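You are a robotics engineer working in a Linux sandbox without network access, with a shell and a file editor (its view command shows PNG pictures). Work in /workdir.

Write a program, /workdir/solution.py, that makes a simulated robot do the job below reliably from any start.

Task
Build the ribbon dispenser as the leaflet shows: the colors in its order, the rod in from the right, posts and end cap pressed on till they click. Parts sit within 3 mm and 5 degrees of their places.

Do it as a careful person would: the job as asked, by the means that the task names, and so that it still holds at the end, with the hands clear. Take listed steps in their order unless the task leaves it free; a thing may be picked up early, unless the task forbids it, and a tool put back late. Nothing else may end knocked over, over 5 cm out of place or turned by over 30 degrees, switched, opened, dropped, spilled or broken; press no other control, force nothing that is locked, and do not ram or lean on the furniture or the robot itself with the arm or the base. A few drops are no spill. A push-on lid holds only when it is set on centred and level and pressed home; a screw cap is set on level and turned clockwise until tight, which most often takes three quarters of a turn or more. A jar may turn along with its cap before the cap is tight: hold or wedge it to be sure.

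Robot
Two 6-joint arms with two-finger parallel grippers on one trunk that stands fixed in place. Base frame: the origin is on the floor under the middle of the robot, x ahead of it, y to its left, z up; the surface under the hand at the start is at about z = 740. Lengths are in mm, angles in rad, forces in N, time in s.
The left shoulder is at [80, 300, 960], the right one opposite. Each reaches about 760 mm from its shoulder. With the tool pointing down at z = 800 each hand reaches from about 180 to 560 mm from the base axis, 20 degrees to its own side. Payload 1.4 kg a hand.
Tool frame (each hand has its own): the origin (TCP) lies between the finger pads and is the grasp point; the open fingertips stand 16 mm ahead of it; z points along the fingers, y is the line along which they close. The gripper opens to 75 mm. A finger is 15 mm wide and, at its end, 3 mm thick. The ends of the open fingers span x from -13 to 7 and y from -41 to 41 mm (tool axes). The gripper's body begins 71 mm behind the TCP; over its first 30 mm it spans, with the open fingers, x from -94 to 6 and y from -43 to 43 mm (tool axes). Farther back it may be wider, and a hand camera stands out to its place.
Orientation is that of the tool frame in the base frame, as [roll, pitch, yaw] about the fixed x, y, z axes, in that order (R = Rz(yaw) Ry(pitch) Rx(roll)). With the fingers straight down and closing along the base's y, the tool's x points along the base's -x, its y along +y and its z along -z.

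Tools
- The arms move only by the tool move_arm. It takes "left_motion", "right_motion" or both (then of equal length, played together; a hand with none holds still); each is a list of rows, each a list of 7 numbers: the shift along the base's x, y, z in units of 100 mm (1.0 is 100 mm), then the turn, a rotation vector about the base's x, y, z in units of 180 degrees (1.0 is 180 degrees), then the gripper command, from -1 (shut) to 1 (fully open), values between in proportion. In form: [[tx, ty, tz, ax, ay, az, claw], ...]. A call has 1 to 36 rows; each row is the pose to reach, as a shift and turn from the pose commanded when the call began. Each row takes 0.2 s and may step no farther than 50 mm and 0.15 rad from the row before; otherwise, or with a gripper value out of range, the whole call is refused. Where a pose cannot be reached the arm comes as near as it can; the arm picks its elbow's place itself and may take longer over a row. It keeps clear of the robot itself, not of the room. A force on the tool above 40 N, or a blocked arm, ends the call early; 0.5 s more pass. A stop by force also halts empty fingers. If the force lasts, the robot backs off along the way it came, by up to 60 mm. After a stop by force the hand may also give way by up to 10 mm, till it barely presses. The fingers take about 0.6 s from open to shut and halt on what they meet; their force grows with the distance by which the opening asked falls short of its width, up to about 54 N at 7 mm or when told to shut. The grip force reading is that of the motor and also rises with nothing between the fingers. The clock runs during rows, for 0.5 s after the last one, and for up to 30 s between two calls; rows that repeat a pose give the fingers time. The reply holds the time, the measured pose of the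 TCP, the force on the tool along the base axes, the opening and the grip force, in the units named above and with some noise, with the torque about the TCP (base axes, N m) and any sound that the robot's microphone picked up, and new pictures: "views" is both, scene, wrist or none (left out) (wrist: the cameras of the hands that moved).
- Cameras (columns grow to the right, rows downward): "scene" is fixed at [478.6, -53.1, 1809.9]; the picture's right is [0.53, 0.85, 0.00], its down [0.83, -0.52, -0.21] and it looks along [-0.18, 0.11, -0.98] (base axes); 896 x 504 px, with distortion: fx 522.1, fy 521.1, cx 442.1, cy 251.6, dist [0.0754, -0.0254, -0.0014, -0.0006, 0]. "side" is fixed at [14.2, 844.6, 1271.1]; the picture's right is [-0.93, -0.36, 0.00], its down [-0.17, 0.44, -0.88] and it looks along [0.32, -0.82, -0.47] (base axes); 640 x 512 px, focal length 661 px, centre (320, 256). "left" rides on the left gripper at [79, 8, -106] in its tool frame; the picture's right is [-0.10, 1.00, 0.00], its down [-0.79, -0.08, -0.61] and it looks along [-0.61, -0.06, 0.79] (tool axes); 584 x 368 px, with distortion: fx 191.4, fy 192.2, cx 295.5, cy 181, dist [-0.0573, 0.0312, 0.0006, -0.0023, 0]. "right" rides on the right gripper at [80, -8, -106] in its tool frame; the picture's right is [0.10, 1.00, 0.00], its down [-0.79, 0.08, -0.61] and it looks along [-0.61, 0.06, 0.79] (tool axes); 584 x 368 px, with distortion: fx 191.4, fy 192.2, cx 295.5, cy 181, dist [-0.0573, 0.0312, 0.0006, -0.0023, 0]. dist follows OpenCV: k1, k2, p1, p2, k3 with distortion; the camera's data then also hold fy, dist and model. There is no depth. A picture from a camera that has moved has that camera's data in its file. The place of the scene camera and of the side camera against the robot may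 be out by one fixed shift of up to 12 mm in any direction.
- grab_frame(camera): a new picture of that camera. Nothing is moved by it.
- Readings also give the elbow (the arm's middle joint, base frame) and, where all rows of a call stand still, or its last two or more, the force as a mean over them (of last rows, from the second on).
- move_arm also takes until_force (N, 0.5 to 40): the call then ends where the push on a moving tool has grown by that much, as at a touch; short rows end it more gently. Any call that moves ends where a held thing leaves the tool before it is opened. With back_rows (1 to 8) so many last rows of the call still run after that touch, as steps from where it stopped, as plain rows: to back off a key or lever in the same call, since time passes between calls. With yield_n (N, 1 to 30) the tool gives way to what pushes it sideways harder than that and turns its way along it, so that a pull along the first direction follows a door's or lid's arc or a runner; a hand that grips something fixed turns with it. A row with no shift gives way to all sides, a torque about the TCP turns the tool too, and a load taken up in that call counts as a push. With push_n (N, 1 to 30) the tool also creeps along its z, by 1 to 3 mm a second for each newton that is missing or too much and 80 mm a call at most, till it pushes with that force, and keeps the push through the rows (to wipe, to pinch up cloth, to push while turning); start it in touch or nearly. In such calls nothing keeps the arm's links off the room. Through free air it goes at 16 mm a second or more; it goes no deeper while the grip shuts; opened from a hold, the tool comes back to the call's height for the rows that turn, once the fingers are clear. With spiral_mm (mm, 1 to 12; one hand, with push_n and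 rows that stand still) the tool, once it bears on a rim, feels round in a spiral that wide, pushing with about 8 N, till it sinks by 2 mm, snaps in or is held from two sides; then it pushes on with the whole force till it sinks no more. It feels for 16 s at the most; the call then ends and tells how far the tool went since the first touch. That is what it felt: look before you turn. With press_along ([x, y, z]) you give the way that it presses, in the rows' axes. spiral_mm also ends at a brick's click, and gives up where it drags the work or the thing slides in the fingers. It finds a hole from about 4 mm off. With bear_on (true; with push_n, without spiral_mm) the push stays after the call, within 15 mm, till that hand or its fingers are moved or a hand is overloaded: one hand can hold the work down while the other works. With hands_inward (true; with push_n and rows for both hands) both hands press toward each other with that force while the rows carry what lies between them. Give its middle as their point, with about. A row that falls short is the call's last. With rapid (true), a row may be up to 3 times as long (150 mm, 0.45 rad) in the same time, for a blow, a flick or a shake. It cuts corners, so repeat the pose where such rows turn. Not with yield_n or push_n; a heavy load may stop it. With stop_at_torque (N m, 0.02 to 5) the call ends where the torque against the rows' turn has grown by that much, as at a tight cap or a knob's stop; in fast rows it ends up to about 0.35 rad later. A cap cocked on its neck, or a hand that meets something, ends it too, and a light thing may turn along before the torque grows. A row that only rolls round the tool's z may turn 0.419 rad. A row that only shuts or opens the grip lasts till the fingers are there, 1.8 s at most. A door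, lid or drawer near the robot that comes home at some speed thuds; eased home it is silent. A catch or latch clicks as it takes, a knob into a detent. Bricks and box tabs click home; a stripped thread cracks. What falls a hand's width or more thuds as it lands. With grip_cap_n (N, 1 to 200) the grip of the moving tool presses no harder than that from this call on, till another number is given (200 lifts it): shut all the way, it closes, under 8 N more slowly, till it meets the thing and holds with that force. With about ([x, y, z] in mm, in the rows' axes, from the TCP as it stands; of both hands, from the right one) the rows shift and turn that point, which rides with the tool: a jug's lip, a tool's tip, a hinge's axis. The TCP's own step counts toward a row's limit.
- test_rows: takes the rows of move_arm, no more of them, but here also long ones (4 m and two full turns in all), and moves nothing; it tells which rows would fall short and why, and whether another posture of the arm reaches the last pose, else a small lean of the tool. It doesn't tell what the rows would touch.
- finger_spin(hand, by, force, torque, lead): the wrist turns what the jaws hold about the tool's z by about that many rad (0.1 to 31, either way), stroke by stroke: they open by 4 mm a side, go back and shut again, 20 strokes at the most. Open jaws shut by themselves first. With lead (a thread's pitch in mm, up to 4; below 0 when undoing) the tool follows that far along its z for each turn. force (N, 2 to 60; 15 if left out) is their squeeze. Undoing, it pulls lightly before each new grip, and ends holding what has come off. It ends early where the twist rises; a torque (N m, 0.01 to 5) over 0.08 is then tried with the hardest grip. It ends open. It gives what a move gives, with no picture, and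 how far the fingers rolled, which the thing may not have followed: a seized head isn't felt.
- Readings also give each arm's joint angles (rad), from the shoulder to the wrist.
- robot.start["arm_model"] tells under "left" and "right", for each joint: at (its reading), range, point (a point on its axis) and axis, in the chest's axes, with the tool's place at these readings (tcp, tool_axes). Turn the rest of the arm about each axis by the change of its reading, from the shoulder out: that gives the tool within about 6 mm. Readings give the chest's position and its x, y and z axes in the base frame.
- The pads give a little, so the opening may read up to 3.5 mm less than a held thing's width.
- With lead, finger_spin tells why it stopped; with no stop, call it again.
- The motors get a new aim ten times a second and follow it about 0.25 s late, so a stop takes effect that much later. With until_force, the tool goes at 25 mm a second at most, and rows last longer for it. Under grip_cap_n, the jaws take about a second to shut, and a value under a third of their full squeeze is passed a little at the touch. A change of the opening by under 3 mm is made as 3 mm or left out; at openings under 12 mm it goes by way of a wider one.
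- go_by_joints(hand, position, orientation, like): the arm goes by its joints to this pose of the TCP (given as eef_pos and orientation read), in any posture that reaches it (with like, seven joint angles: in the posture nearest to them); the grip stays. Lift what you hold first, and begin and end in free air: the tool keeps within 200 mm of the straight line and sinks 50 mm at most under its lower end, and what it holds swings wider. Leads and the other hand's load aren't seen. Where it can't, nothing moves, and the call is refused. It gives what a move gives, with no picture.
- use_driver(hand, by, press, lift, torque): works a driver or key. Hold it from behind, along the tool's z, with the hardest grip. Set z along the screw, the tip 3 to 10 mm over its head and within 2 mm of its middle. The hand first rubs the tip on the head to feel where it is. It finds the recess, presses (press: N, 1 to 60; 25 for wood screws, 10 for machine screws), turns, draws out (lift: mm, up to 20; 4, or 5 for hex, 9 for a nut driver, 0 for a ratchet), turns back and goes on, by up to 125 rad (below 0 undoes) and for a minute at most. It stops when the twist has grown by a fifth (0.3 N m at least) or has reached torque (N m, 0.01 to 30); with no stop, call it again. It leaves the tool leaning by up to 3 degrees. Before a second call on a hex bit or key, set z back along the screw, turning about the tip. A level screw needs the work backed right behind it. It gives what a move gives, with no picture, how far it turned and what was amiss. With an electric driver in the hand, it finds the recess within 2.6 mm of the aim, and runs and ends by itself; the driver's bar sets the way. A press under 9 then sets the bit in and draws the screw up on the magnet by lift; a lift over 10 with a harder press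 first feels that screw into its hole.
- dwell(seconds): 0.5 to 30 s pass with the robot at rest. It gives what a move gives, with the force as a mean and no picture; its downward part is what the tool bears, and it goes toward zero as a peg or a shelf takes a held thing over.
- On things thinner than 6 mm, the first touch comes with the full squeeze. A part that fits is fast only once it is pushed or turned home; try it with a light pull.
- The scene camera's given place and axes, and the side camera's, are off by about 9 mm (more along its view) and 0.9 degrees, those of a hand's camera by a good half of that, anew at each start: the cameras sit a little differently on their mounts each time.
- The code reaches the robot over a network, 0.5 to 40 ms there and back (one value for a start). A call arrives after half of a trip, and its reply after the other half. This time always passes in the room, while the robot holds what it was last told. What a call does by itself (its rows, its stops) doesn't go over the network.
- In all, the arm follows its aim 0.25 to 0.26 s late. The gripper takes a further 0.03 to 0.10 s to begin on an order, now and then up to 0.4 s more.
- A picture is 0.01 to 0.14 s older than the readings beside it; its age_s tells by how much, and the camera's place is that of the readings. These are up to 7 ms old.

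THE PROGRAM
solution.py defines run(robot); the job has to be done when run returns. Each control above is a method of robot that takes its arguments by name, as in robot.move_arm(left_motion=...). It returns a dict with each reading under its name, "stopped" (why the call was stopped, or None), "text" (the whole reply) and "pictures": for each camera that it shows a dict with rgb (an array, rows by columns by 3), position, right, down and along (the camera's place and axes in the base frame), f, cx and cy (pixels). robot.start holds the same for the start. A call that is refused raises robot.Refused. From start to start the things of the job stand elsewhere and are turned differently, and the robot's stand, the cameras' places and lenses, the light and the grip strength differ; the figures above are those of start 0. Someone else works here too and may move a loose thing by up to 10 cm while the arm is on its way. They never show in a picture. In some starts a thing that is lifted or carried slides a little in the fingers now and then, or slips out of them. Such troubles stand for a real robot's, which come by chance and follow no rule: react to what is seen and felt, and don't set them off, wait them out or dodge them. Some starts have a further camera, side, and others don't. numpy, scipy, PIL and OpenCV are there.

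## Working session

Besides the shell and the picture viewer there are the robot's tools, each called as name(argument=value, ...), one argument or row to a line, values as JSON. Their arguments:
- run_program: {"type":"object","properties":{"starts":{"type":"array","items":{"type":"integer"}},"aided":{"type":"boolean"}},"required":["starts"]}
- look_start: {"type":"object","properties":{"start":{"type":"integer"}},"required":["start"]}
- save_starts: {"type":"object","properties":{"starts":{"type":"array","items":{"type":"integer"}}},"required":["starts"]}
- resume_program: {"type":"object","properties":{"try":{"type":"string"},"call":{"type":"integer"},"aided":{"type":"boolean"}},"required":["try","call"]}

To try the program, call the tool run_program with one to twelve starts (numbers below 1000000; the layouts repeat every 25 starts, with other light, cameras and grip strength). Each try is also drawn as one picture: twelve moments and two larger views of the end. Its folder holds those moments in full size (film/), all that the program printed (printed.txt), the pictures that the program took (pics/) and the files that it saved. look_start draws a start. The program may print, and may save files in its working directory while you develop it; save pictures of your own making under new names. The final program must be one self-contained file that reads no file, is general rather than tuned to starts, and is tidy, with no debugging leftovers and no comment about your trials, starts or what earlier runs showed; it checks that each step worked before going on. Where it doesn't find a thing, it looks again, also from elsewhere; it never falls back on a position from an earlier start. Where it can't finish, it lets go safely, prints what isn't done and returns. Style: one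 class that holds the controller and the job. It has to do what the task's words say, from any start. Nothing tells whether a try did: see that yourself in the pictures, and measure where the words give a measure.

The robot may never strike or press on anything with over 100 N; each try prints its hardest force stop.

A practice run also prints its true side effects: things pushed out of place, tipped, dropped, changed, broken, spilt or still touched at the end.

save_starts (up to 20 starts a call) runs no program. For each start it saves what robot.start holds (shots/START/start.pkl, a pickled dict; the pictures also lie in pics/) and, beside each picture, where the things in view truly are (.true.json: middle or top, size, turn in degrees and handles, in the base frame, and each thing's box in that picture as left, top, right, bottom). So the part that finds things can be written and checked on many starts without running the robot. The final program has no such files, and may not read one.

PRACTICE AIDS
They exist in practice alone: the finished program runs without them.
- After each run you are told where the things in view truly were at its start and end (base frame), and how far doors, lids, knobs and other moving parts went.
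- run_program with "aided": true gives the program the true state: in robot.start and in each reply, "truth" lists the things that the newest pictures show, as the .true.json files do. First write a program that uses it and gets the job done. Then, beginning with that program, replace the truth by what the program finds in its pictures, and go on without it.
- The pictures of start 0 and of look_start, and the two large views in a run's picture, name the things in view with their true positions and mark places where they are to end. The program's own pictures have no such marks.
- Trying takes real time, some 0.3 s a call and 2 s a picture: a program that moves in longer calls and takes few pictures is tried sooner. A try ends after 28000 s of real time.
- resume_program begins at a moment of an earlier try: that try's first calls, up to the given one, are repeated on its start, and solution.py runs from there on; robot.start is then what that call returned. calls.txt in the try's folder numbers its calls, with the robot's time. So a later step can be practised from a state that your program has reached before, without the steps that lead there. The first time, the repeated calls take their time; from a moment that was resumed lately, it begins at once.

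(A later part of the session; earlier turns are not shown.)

```bash
cd /workdir; cat runs/039_start62/log.txt | cut -c1-400; echo /workdir/runs/038_start62/state0401.pkl > resume.txt; tail -5 runs/038_start62/calls.txt; grep -n "^401 \|^44[0-9] " runs/038_start62/calls.txt
```

```text
resumed /workdir/runs/038_start62/state0328.pkl
328 603s park left
329 607s park right
        truth spool board [383, 391, 750] -86.0 0
TRUE cap {'name': 'dispenser base', 'centre': [387.0, 34.0, 758.0], 'size': [216.0, 136.0, 36.0], 'yaw': -91.0, 'tilt': 0, 'foot_top_z': [740.0, 776.0]}
TRUE cap {'name': 'spool rod', 'centre': [405.0, 33.0, 794.0], 'size': [22.0, 22.0, 210.0], 'yaw': 179.0, 'tilt': 90, 'foot_top_z': [781.0, 807.0]}
TRUE cap {'name': 'rod end cap', 'centre': [407.0, 133.0, 794.0], 'size': [22.0, 22.0, 22.0], 'yaw': -1.0, 'tilt': 90, 'foot_top_z': [783.0, 805.0]}
  vantage -> (2.6 <457 142 811|yaw 32 lean 1 side -2>) 0.2s
        truth dispenser leaflet [674, 153, 873] -72.0 0
    v81 l [base,end ] spoo9 base9 rod 9 pink8 gree8 end 7 end 7 divi9 yell7 divi9 divi9 divi7 
    misfit end cap [ 1.6 -0.4 -0.4] [0.  1.  0.4] doubt [0.7 0.6 1.  0.  2.8 2.4]
  vantage -> (3.7 <405 117 854|yaw -6 lean 19 side 0>) 0.2s
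    v82 l [base,end ] base6 base7 rod 8 spoo10 pink8 gree7 yell7 purp7 end 7 end 7 divi9 divi10 divi9 divi9 divi9 bar9 post10 
    misfit end cap [ 2.  -0.4 -0.4] [0.  1.8 0.7] doubt [0.7 1.  1.1 0.  3.  2.7]
  vantage -> (1.8 <426 96 855|yaw -11 lean 20 side -2>) 0.2s
    v83 l [base,end ] base5 base6 rod 8 spoo10 pink8 gree7 yell7 purp7 end 7 end 7 divi9 divi9 divi9 divi9 bar9 divi9 post9 
    misfit end cap [ 2.2 -0.4 -0.5] [-0.   1.2  1.2] doubt [0.7 1.  1.4 0.  2.9 2.7]
    misfit divider [-0.   0.2 -0.2] [-0. -0.  0.] doubt [0.1 0.1 0.1 0.1 0.1 0.1]
    misfit divider [127.5   0.1  -0. ] [-0.2  2.8 -0.2] doubt [0.1 0.1 0.1 0.1 0.1 0.1]
    misfit divider [-0.  -0.1  0.2] [ 0.2 -0.2 -0.2] doubt [0.1 0.1 0.1 0.2 0.1 0.1]
    misfit divider [ 0.3 -0.2  0.2] [ 0.1 -0.4 -0.3] doubt [0.1 0.1 0.1 0.2 0.1 0.1]
    misfit divider [-125.9    0.1    0.1] [ 0.1  0.  -0.1] doubt [0.1 0.1 0.1 0.2 0.2 0.1]
    misfit pink spool [-0.6 -0.4 -0. ] [-0.  -0.6  0.4] doubt [0.1 0.1 0.1 0.  0.1 0.1]
    misfit green spool [-1.  -0.  -0.3] [ 0.  -0.6 -0. ] doubt [0.1 0.1 0.1 0.  0.2 0.2]
    misfit yellow spool [ 0.4 -1.  -0.1] [-0.  -0.6 -0.4] doubt [0.1 0.1 0.1 0.  0.2 0.2]
    misfit purple spool [ 0.2  0.5 -0.4] [-0.   0.  -0.2] doubt [0.1 0.1 0.1 0.  0.2 0.2]
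    misfit rod [ 0. -0. -0.] [0. 0. 0.] doubt [3.  0.4 0.2 0.  0.1 0.1]
    misfit end cap [ 2.2 -0.4 -0.5] [-0.   1.2  1.2] doubt [0.7 1.  1.4 0.  2.9 2.7]
END 11 83 pictures, cpu 3 odd [28, 23]
398 731.5 s move_arm
399 732.6 s move_arm
400 733.7 s move_arm
401 735.7 s move_arm
402 739.8 s move_arm
401:401 735.7 s move_arm
```

```bash
cd /workdir; cat resume.txt; tail -14 solution.py
```

```text
/workdir/runs/038_start62/state0401.pkl


def show(s,tag):
    T=s.robot.grab_frame(camera='scene').get('truth') or []
    for t in T:
        if any(k in t['name'] for k in('cap','rod','base')): say('TRUE',tag,{k:v for k,v in t.items() if k!='box'})
def asm(s):
    s.park(s.left);s.park(s.right);show(s,'cap')
    for k,far in enumerate(((110,150),(130,180),(130,180))):
        p=s.view(s.cap.place,[s.left],far,s.cap,(1.5*EY,)+((EX,),(EZ,),())[k])
        if p:
            s.belief.loosen(s.cap,s.cap.play(1,4));s.study(p,[s.base,s.cap]);s.misfit(s.cap,s.seat_of(s.cap))
X.assemble=asm
X.run=lambda s:s.assemble()
```

resume_program(
  try="038_start62",
  call=401,
  aided=true,
)

```text
start 62: the program ran to its end; ended at 751 s after 8 calls; force stops 0; side effects: none; picture: runs/040_start62/film.png
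truly, at the start (base frame, mm): dispenser base middle [348.0, 60.0, 758.0], turned 133.0 degrees; white divider middle [322.0, 479.0, 779.0], turned -86.0 degrees; white divider middle [325.0, 433.0, 779.0], turned -86.0 degrees; white divider middle [328.0, 387.0, 779.0], turned -86.0 degrees; white divider middle [331.0, 341.0, 779.0], turned -86.0 degrees; white divider middle [334.0, 296.0, 779.0], turned -86.0 degrees; pink ribbon spool middle [446.0, 363.0, 776.0], turned 4.0 degrees; green ribbon spool middle [450.0, 299.0, 776.0], turned 4.0 degrees; yellow ribbon spool middle [438.0, 491.0, 776.0], turned 4.0 degrees; purple ribbon spool middle [442.0, 427.0, 776.0], turned 4.0 degrees; spool rod middle [488.0, -239.0, 764.0], turned -180.0 degrees; dark guide bar middle [422.0, -238.0, 760.0], turned -90.0 degrees; rod end cap middle [347.0, -313.0, 759.0], turned 0.0 degrees; brass guide post middle [347.0, -158.0, 763.0], turned 90.0 degrees; brass guide post middle [348.0, -198.0, 756.0], turned -162.0 degrees; spool board middle [383.0, 391.0, 750.0], turned -86.0 degrees
truly, at the end (base frame, mm): dispenser base middle [387.0, 34.0, 758.0], turned -91.0 degrees; white divider middle [407.0, 76.0, 785.0], turned -91.0 degrees; white divider middle [405.0, -8.0, 785.0], turned -91.0 degrees; white divider middle [406.0, 34.0, 785.0], turned -91.0 degrees; white divider middle [405.0, -49.0, 785.0], turned 89.0 degrees; white divider middle [408.0, 118.0, 785.0], turned -91.0 degrees; pink ribbon spool middle [407.0, 98.0, 794.0], turned 0.0 degrees; green ribbon spool middle [406.0, 56.0, 794.0], turned -1.0 degrees; yellow ribbon spool middle [405.0, 13.0, 794.0], turned -1.0 degrees; purple ribbon spool middle [406.0, -27.0, 794.0], turned -1.0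 degrees; spool rod middle [405.0, 35.0, 794.0], turned 179.0 degrees; dark guide bar middle [339.0, 35.0, 788.0], turned -91.0 degrees; rod end cap middle [407.0, 136.0, 794.0], turned -6.0 degrees; brass guide post middle [340.0, 119.0, 781.0], turned 13.0 degrees; brass guide post middle [333.0, -31.0, 774.0], turned 5.0 degrees; dispenser leaflet middle [674.0, 153.0, 873.0], turned -72.0 degrees
```

```bash
cd /workdir; cut -c1-330 runs/040_start62/log.txt | head -24; rm -f tmp/a.png; python3 - <<'E'
import cv2,numpy as np
a=cv2.imread('runs/038_start62/film.png');b=cv2.imread('runs/040_start62/film.png');print(a.shape,b.shape)
h=a.shape[0]
cv2.imwrite('tmp/a.png',np.vstack([a[int(h*0.5):],b[int(b.shape[0]*0.5):]]))
E
```

```text
resumed /workdir/runs/038_start62/state0401.pkl
401 736s park left
401 736s park right
TRUE cap {'name': 'dispenser base', 'centre': [387.0, 34.0, 758.0], 'size': [216.0, 136.0, 36.0], 'yaw': -91.0, 'tilt': 0, 'foot_top_z': [740.0, 776.0]}
TRUE cap {'name': 'spool rod', 'centre': [405.0, 35.0, 794.0], 'size': [22.0, 22.0, 210.0], 'yaw': 179.0, 'tilt': 90, 'foot_top_z': [781.0, 807.0]}
TRUE cap {'name': 'rod end cap', 'centre': [407.0, 136.0, 794.0], 'size': [22.0, 22.0, 22.0], 'yaw': -6.0, 'tilt': 90, 'foot_top_z': [783.0, 805.0]}
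TRUE cap {'name': 'rod board', 'centre': [417.0, -238.0, 752.0], 'size': [260.0, 220.0, 25.0], 'yaw': -90.0, 'tilt': 0, 'foot_top_z': [740.0, 765.0]}
  vantage -> (2.3 <454 159 802|yaw 40 lean 2 side -8>) 0.2s
        truth dispenser leaflet [674, 153, 873] -72.0 0
    v95 l [base,end ] spoo9 base8 pink7 end 2 end 5 gree7 divi9 divi9 divi9 
    misfit end cap [ 1.9 -0.5 -0.3] [-0.  -0.1 -0. ] doubt [1.3 1.1 1.1 0.  4.1 4.1]
  vantage -> (3.3 <379 179 836|yaw 27 lean 24 side -2>) 0.2s
    v96 l [base,end ] spoo9 base7 base7 pink8 gree7 yell8 post8 end 8 divi9 divi9 bar6 divi9 
    misfit end cap [ 0.5 -0.6 -0.7] [ 0.  -0.1  1.3] doubt [0.7 1.2 1.1 0.  2.9 3. ]
  vantage -> (1.9 <432 153 859|yaw 14 lean 23 side -3>) 0.2s
    v97 l [base,end ] base8 base8 spoo9 rod 9 pink8 gree6 yell6 purp8 end 6 end 7 divi9 divi9 divi10 divi9 divi7 
    misfit end cap [ 0.2 -0.8 -0.8] [0.  0.7 2.5] doubt [0.7 1.1 1.3 0.  2.8 2.7]
    misfit divider [ 0.2 -0.2 -0.3] [-0.1 -0.   0.1] doubt [0.2 0.2 0.3 0.4 0.2 0.2]
    misfit divider [126.8  -0.2   0.5] [-0.4  1.3  0.1] doubt [0.2 0.2 0.3 0.4 0.4 0.2]
    misfit divider [ 0.2 -0.1 -0.2] [-0.   0.3  0.1] doubt [0.2 0.2 0.2 0.2 0.3 0.2]
    misfit divider [ 0.4 -0.1 -0.2] [ 0.2 -0.1  0.1] doubt [0.2 0.2 0.2 0.3 0.4 0.3]
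    misfit divider [-126.    -0.2   -0.2] [0.1 0.4 0.1] doubt [0.2 0.2 0.2 0.3 0.3 0.2]
    misfit pink spool [-0.7 -0.4  0.2] [-0.  -1.1  0.5] doubt [0.2 0.2 0.2 0.  0.3 0.2]
    misfit green spool [-0.8 -0.  -0.4] [ 0.  -1.  -0.6] doubt [0.2 0.2 0.2 0.  0.3 0.3]
(1000, 1280, 3) (1000, 1280, 3)
```

View /workdir/tmp/a.png

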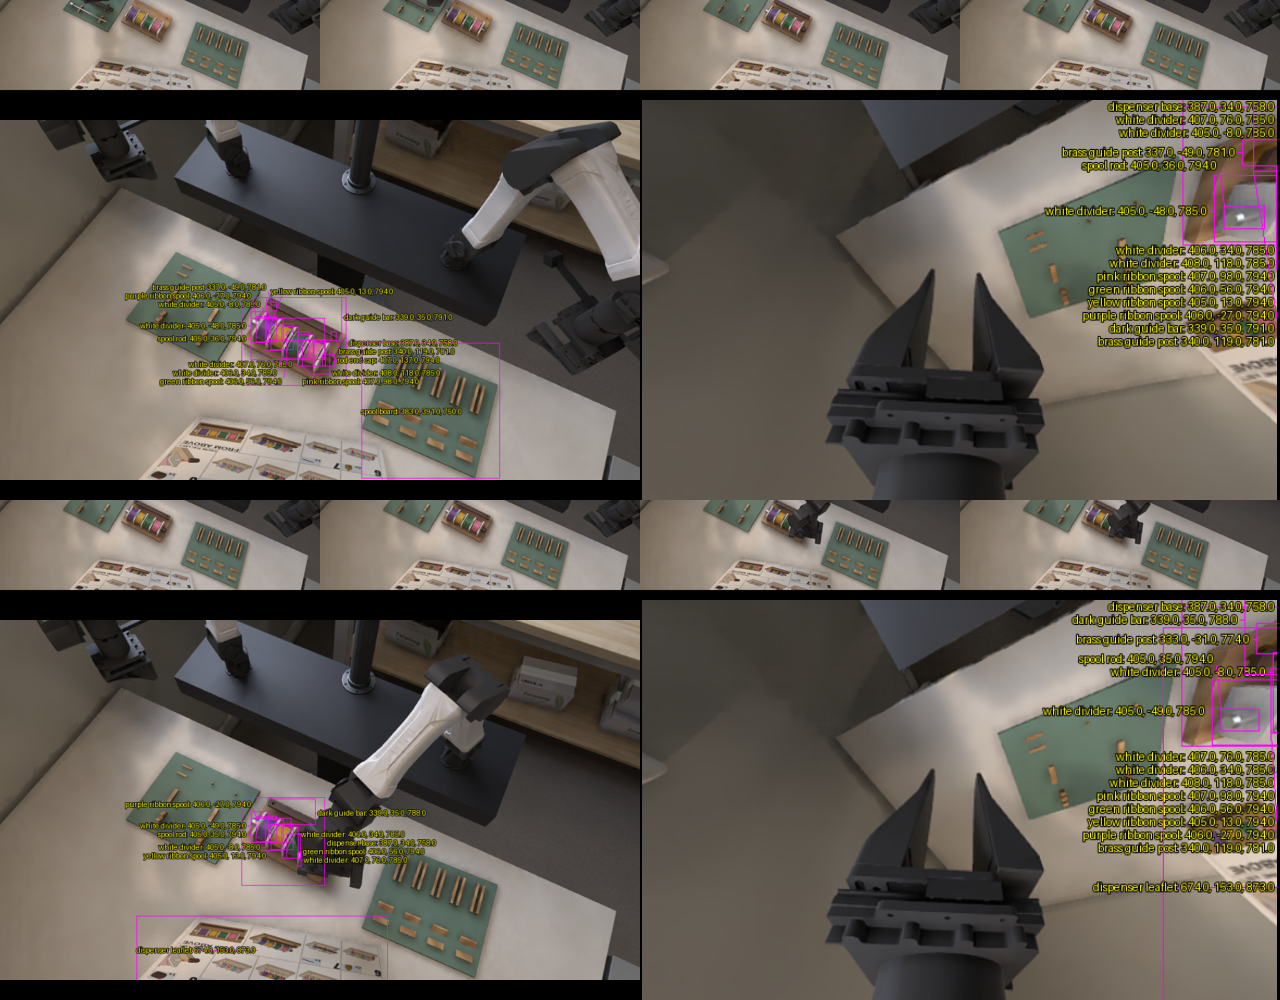

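```bash
cd /workdir; rm -f tmp/a.png; ls runs/040_start62 runs/040_start62/pics runs/039_start62/pics; python3 - <<'E'
import cv2,numpy as np,glob
a=[cv2.imread(f) for f in sorted(glob.glob('runs/039_start62/v08*.jpg'))];b=[cv2.imread(f) for f in sorted(glob.glob('runs/040_start62/v09*.jpg'))]
c=lambda im:im[0:480,330:830]
cv2.imwrite('tmp/a.png',np.vstack([np.hstack([c(i) for i in a]),np.hstack([c(i) for i in b])]))
E
```

```text
runs/039_start62/pics:
375_scene.json
375_scene.png
377_left.json
377_left.png
379_left.json
379_left.png
381_left.json
381_left.png

runs/040_start62:
calls.txt
film
film.png
log.txt
pics
printed.txt
snap095.pkl
snap096.pkl
snap097.pkl
solution.py
v095.jpg
v096.jpg
v097.jpg

runs/040_start62/pics:
452_scene.json
452_scene.png
454_left.json
454_left.png
456_left.json
456_left.png
458_left.json
458_left.png
```

View /workdir/tmp/a.png

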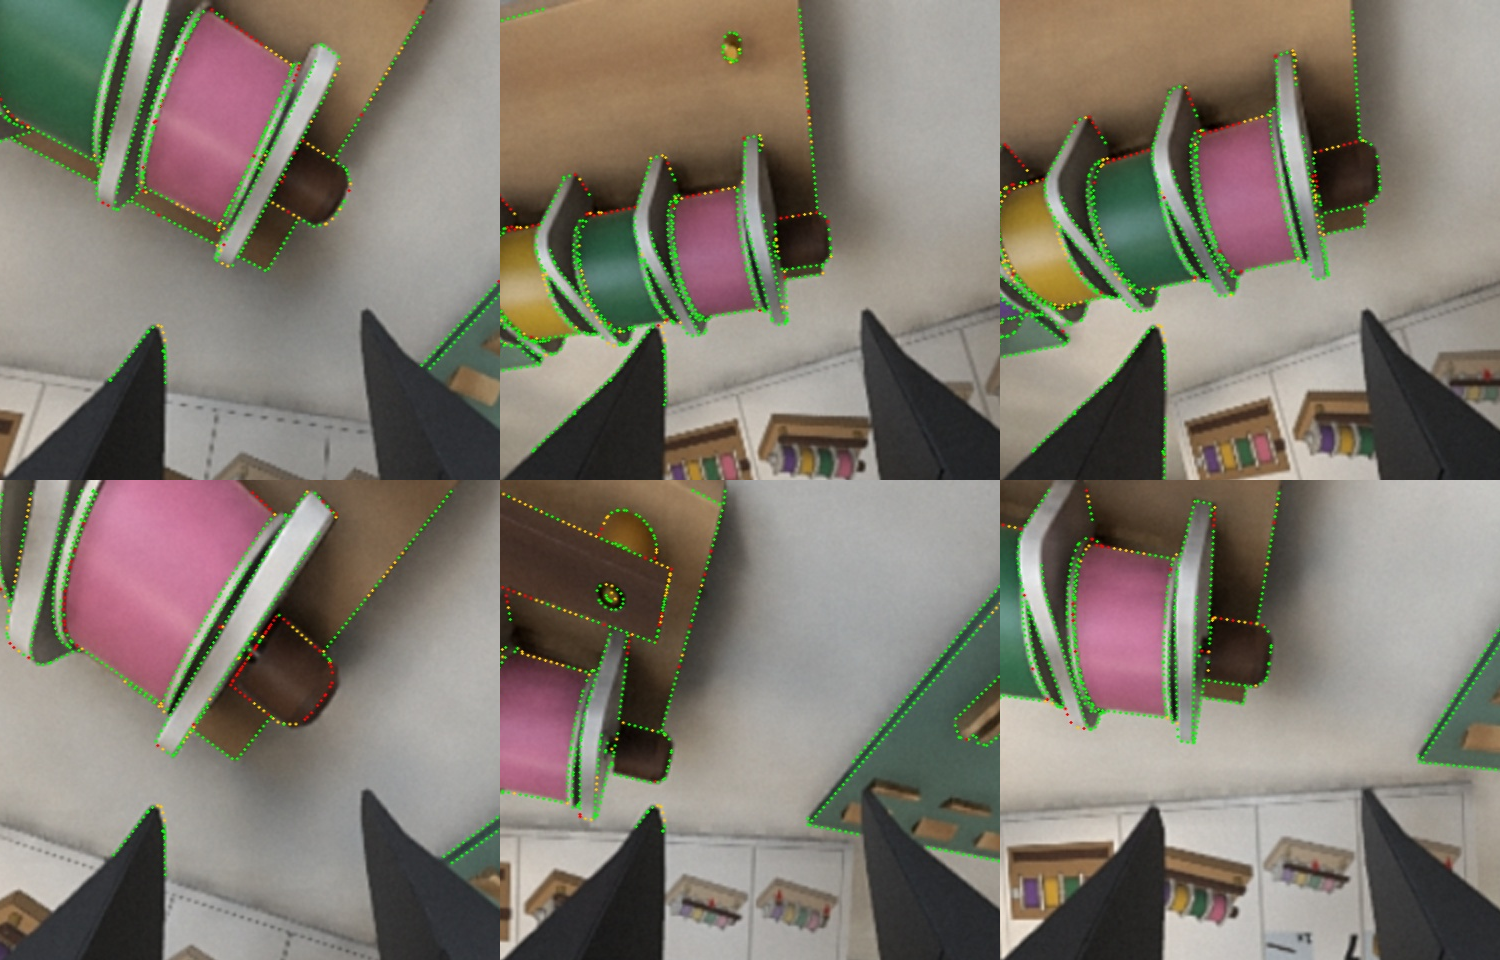

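```bash
cd /workdir; grep -n -E "HALT|CRASH| fit |heard|pinpoint|put_aside|hand_over|sweep|calibrate" runs/038_start65/log.txt | cut -c1-170
```

```text
11:3 2s calibrate
53:47 90s fit divider
69:63 111s fit divider
85:79 132s fit divider
104:100 160s fit divider
110:   ! 106 heard: thud | stopped in row 12 (left hand): the held thing left the tool; the commanded pose is now the measured one
111:HALT stopped in row 12 (left hand): the held thing left the tool; the commanded pose is now the measured one
112:109 175s fit divider
117:111 178s pinpoint divider
134:122 207s hand_over left divider
164:159 265s fit divider
181:175 291s fit pink spool
196:195 317s fit green spool
210:213 340s fit yellow spool
224:230 365s fit purple spool
251:HALT stopped in row 11 (left hand): the held thing left the tool; the commanded pose is now the measured one
258:262 430s pinpoint post
286:HALT the hand does not get to the post
288:277 486s pinpoint post
314:HALT the hand does not get to the post
316:290 519s pinpoint post
344:HALT the hand does not get to the post
346:305 565s pinpoint post
394:343 666s fit rod
399:HALT the hand does not get to the rod
400:349 678s fit rod
409:HALT the hand does not get to the rod
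410:357 692s fit rod
419:HALT the hand does not get to the rod
420:365 704s fit rod
429:HALT the hand does not get to the rod
430:HALT the hand does not get to the rod
431:377 730s fit rod
440:HALT the hand does not get to the rod
441:388 751s fit rod
450:HALT the hand does not get to the rod
451:396 765s fit rod
496:453 860s fit end cap
534:   ! 512 heard: snap
539:520 984s fit post
558:   ! 540 heard: snap
561:543 1027s fit post
595:   ! 581 heard: snap
598:584 1091s fit bar
605:HALT stopped in row 5 (right hand): the held thing left the tool; the commanded pose is now the measured one
606:599 1110s fit bar
611:601 1112s pinpoint bar
633:HALT the hand does not get to the bar
634:615 1151s fit bar
635:615 1151s pinpoint bar
660:629 1192s hand_over right bar
676:HALT the base is not where it was
677:649 1237s fit bar
688:HALT the base is nowhere to be seen
689:650 1260s fit bar
700:HALT the base is nowhere to be seen
701:651 1281s put_aside left
706:658 1297s fit bar
718:HALT the base is not where it was
719:669 1327s fit bar
730:HALT the base is nowhere to be seen
731:670 1349s fit bar
```

```bash
cd /workdir; cat src/d_ground.py; cat ev.sh ev2.sh
```

```text
# ---------------------------------------------------------------- room for the hands

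TIGHT, FAIR, WIDE = 0, 1, 2


@functools.cache
def hand_points(width, opening):
    """Points on all that a hand sweeps as it closes from `opening` to `width`, and which of them are fingertip."""
    profile, points = np.array(FINGER[::-1]), []
    for z in (15.5, 12, 8, 4, 0, -5, -11, -18, -25, -32, -39, -45, -56, -70):
        x0, x1, inner, outer = (np.interp(z, profile[:, 0], column) for column in profile.T[1:])
        pitch = 5 if z > -12 else 12
        points += [grid(spaced(x0, x1, pitch), side * spaced(width / 2 + inner, opening / 2 + outer, pitch + 2), [z]) for side in (-1, 1)]
    points += [grid(spaced(-94, 6, 14), spaced(-48, 48, 14), [-62]), grid((-94, 6), spaced(-48, 48, 14), (-80, -100)),
               grid((-76, -44, -12), (-32, 0, 32), (-130, -160, -190)), grid((77, 97), (-18, 0, 18), (-127, -107)),
               grid(spaced(0, 70, 12), (-8, 8), [-112])]
    points = np.concatenate(points)
    return points, points[:, 2] > -12


class Ground:
    """The height of everything as seen from above, on a grid of 1 mm, widened by several margins and, last, narrowed.

    A wall stands on the right, at y = `wall`. The tool frames in `shunned` have led to mishaps.
    """

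    CORNER, SIZE, WIDENED = np.array([-100, -850]), (1150, 1700), (0, 2, 6, 14)
    # Per kind of margin, for the rest of a hand and for its fingertips: the map to use and the height to keep above it.
    MAP = np.array([(2, 1), (3, 2), (3, 3)])
    ABOVE = np.array([(4.0, 1.0), (10.0, 2.0), (16.0, 16.0)])

    def __init__(self, bodies, wall, shunned):
        self.wall, self.shunned = wall, shunned
        height = np.full(self.SIZE, TABLE, np.float32)
        for P in sorted((apply(body.pose, solid.points) for body in bodies for solid in body.solids), key=lambda P: P[:, 2].max()):
            hull = cv2.convexHull(np.round(8 * (P[:, :2] - self.CORNER)[:, ::-1]).astype(np.int32))
            cv2.fillConvexPoly(height, hull, float(P[:, 2].max()), shift=3)
        self.maps = np.stack([cv2.dilate(height, np.ones((2 * r + 1,) * 2)) for r in self.WIDENED] + [cv2.erode(height, np.ones((5, 5)))])

    def under(self, frames, points, maps):
        """For points that ride on each of some frames: their heights, and the ground's."""
        P = apply_all(frames, points)
        i, j = (np.clip(P[..., k] - self.CORNER[k] + 0.5, 0, self.SIZE[k] - 1).astype(np.int32) for k in (0, 1))
        return P[..., 2], self.maps[maps, i, j]

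    def clearance(self, frames, points, tips, margin):
        """How far each frame could sink with that margin kept."""
        own, ground = self.under(frames, points, self.MAP[margin, tips.astype(int)])
        return (own - ground - self.ABOVE[margin, tips.astype(int)]).min(1)

    def costs(self, arm, frames, width, opening, push=None, steep=1.5):
        """How awkward it is to come down to each of the tool frames, and to push that way; infinite where it cannot be done."""
        cost = np.full(len(frames), np.inf)
        clear = np.minimum(frames[:, 1, 3] + 40, frames[:, 1, 3] - frames[:, 1, :3] @ TOOL_FROM_WRIST) > self.wall + 160
        which = np.flatnonzero(clear & (frames[:, 2, 2] < -0.45) & (np.abs(frames[:, 2, 1]) < 0.55))
        room = np.minimum(arm.room(frames[which]), arm.room(shifted(frames[which], 45 * EZ)) + 0.03)
        which, room = which[room > 0.05], room[room > 0.05]
        if len(which):
            M, hand = frames[which], hand_points(width, opening)
            strain = steep * (np.arccos(np.minimum(-M[:, 2, 2], 1)) / (45 * DEG)) ** 2
            if push is not None:
                strain = (np.linalg.norm(np.cross(M[:, :3, :3] @ TOOL_FROM_WRIST, push), axis=1) / (45 if push[2] else 90)) ** 2
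            strain += sum(2 * np.exp(-np.sum(((M - bad) / (0.7, 0.7, 0.7, 30)) ** 2, (1, 2))) for bad in self.shunned)
            strain += 4 * np.maximum(0.5 + M[:, 2, :3] @ unit(-arm.camera.local[:3, 3]), 0)
            tight = self.clearance(M, *hand, TIGHT)
            squeeze = np.clip(-self.clearance(M, *hand, FAIR) / 4, 0, 1) + np.clip(1 - tight / 1.5, 0, 1)
            cost[which] = np.where(tight > 0, 0.12 / room + strain + 5 * M[:, 2, 1] ** 2 + squeeze, np.inf)
        return cost

    def holds(self, arm, part, poses, spare, push=None):
        """Per grip: the least cost of holding a part at all of the poses with `spare` mm of opening, and the turn that gives it."""
        cost = np.zeros((len(part.turns), len(part.grips)))
        for width in np.unique(part.widths):
            group = part.widths == width
            tools = (part.turns[:, None] @ part.grips[group]).reshape(-1, 4, 4)
            for pose in poses:
                cost[:, group] += self.costs(arm, pose @ tools, width, min(width + spare, 75), push).reshape(len(part.turns), -1) / len(poses)
        return cost.min(0), cost.argmin(0)

    def landing(self, part, way):
        """The frame in which a part, about as it is, first touches the ground as it comes along a direction."""
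        M = part.pose
        for stance in part.stances:
            up = M[:3, :3].T @ EZ
            ups = part.turns[:, :3, :3] @ stance[2, :3]
            if part.axis is not None:
                ups = np.array([(u @ part.axis) * part.axis + np.linalg.norm(np.cross(u, part.axis)) * unit(up - (up @ part.axis) * part.axis)
                                for u in ups])
            if np.max(ups @ up) > np.cos(9 * DEG):
                M = frame(M[:3, 3], turn_onto(M[:3, :3] @ ups[np.argmax(ups @ up)], EZ) @ M[:3, :3])
        frames = np.array([shifted(M, t * way) for t in np.arange(-25, 40, 0.25)])
        own, ground = self.under(frames, part.points, -1)
        return frames[np.argmax((own - ground).min(1) < 0.2)]

    def bears(self, part):
        """Whether a part could rest where it is believed to be, with its middle among the points that are borne."""
        own, ground = self.under(part.pose[None], part.points, 2)
        borne = apply(part.pose, part.points)[own[0] - ground[0] < 8, :2]
        return len(borne) > 0 and cv2.pointPolygonTest(hull(borne), tuple(part.place[:2]), True) > -6

    def rests(self, part, frames):
        """Those of a part's frames at floor level in which it can be left on the table or a board, clear of other things; raised onto it."""
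        low, high = (self.under(frames, part.points, k)[1] for k in (0, 3))
        level = (high.max(1) - low.min(1) < 1) & (low.min(1) < TABLE + BOARD_TOP + 2)
        return shifted(frames[level], low[level].max(1)[:, None] * EZ)

    def space(self, spots):
        """How far the spots are from anything that stands on the table."""
        distance = cv2.distanceTransform((self.maps[0] < TABLE + 2).astype(np.uint8), cv2.DIST_L2, 5)
        return distance[tuple((spots - self.CORNER).astype(int).T)]
#!/bin/sh
# ev.sh NNN : troubles of each start of a run
for d in runs/$1_start*; do echo "== $d $(grep -h '^END' $d/log.txt) adj:$(grep -c ' centre ' $d/log.txt) pin:$(grep -c ' pinpoint ' $d/log.txt) cal:$(grep -c ' calibrate' $d/log.txt) sets:$(grep -c ' set_down ' $d/log.txt)"; grep -h "HALT\|FAILED\|CRASH\|INJECT\|GAVE\|   !" $d/log.txt | grep -v "heard: snap\|heard: click" | cut -c1-130 | awk '!s[$0]++' | head -${2:-8}; done
#!/bin/sh
# ev2.sh NNN : per start, what was dropped and the halts that followed
for d in runs/$1_start*; do echo "== $d $(grep -h '^END' $d/log.txt)"; awk '/ take /{w=$5" "$6} /INJECTED/{print "DROP",w,$3,$4,$5,$6} /^HALT/&&!/injected/{print} /GAVE|CRASH| sweep | hand_over | calibrate/{sub(/^[0-9]+ [0-9]+s /,"");print}' $d/log.txt | sed 's/ <[^ ]* / /' | cut -c1-90 | uniq -c | awk '!s[$0]++' | head -${2:-16}; done
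```

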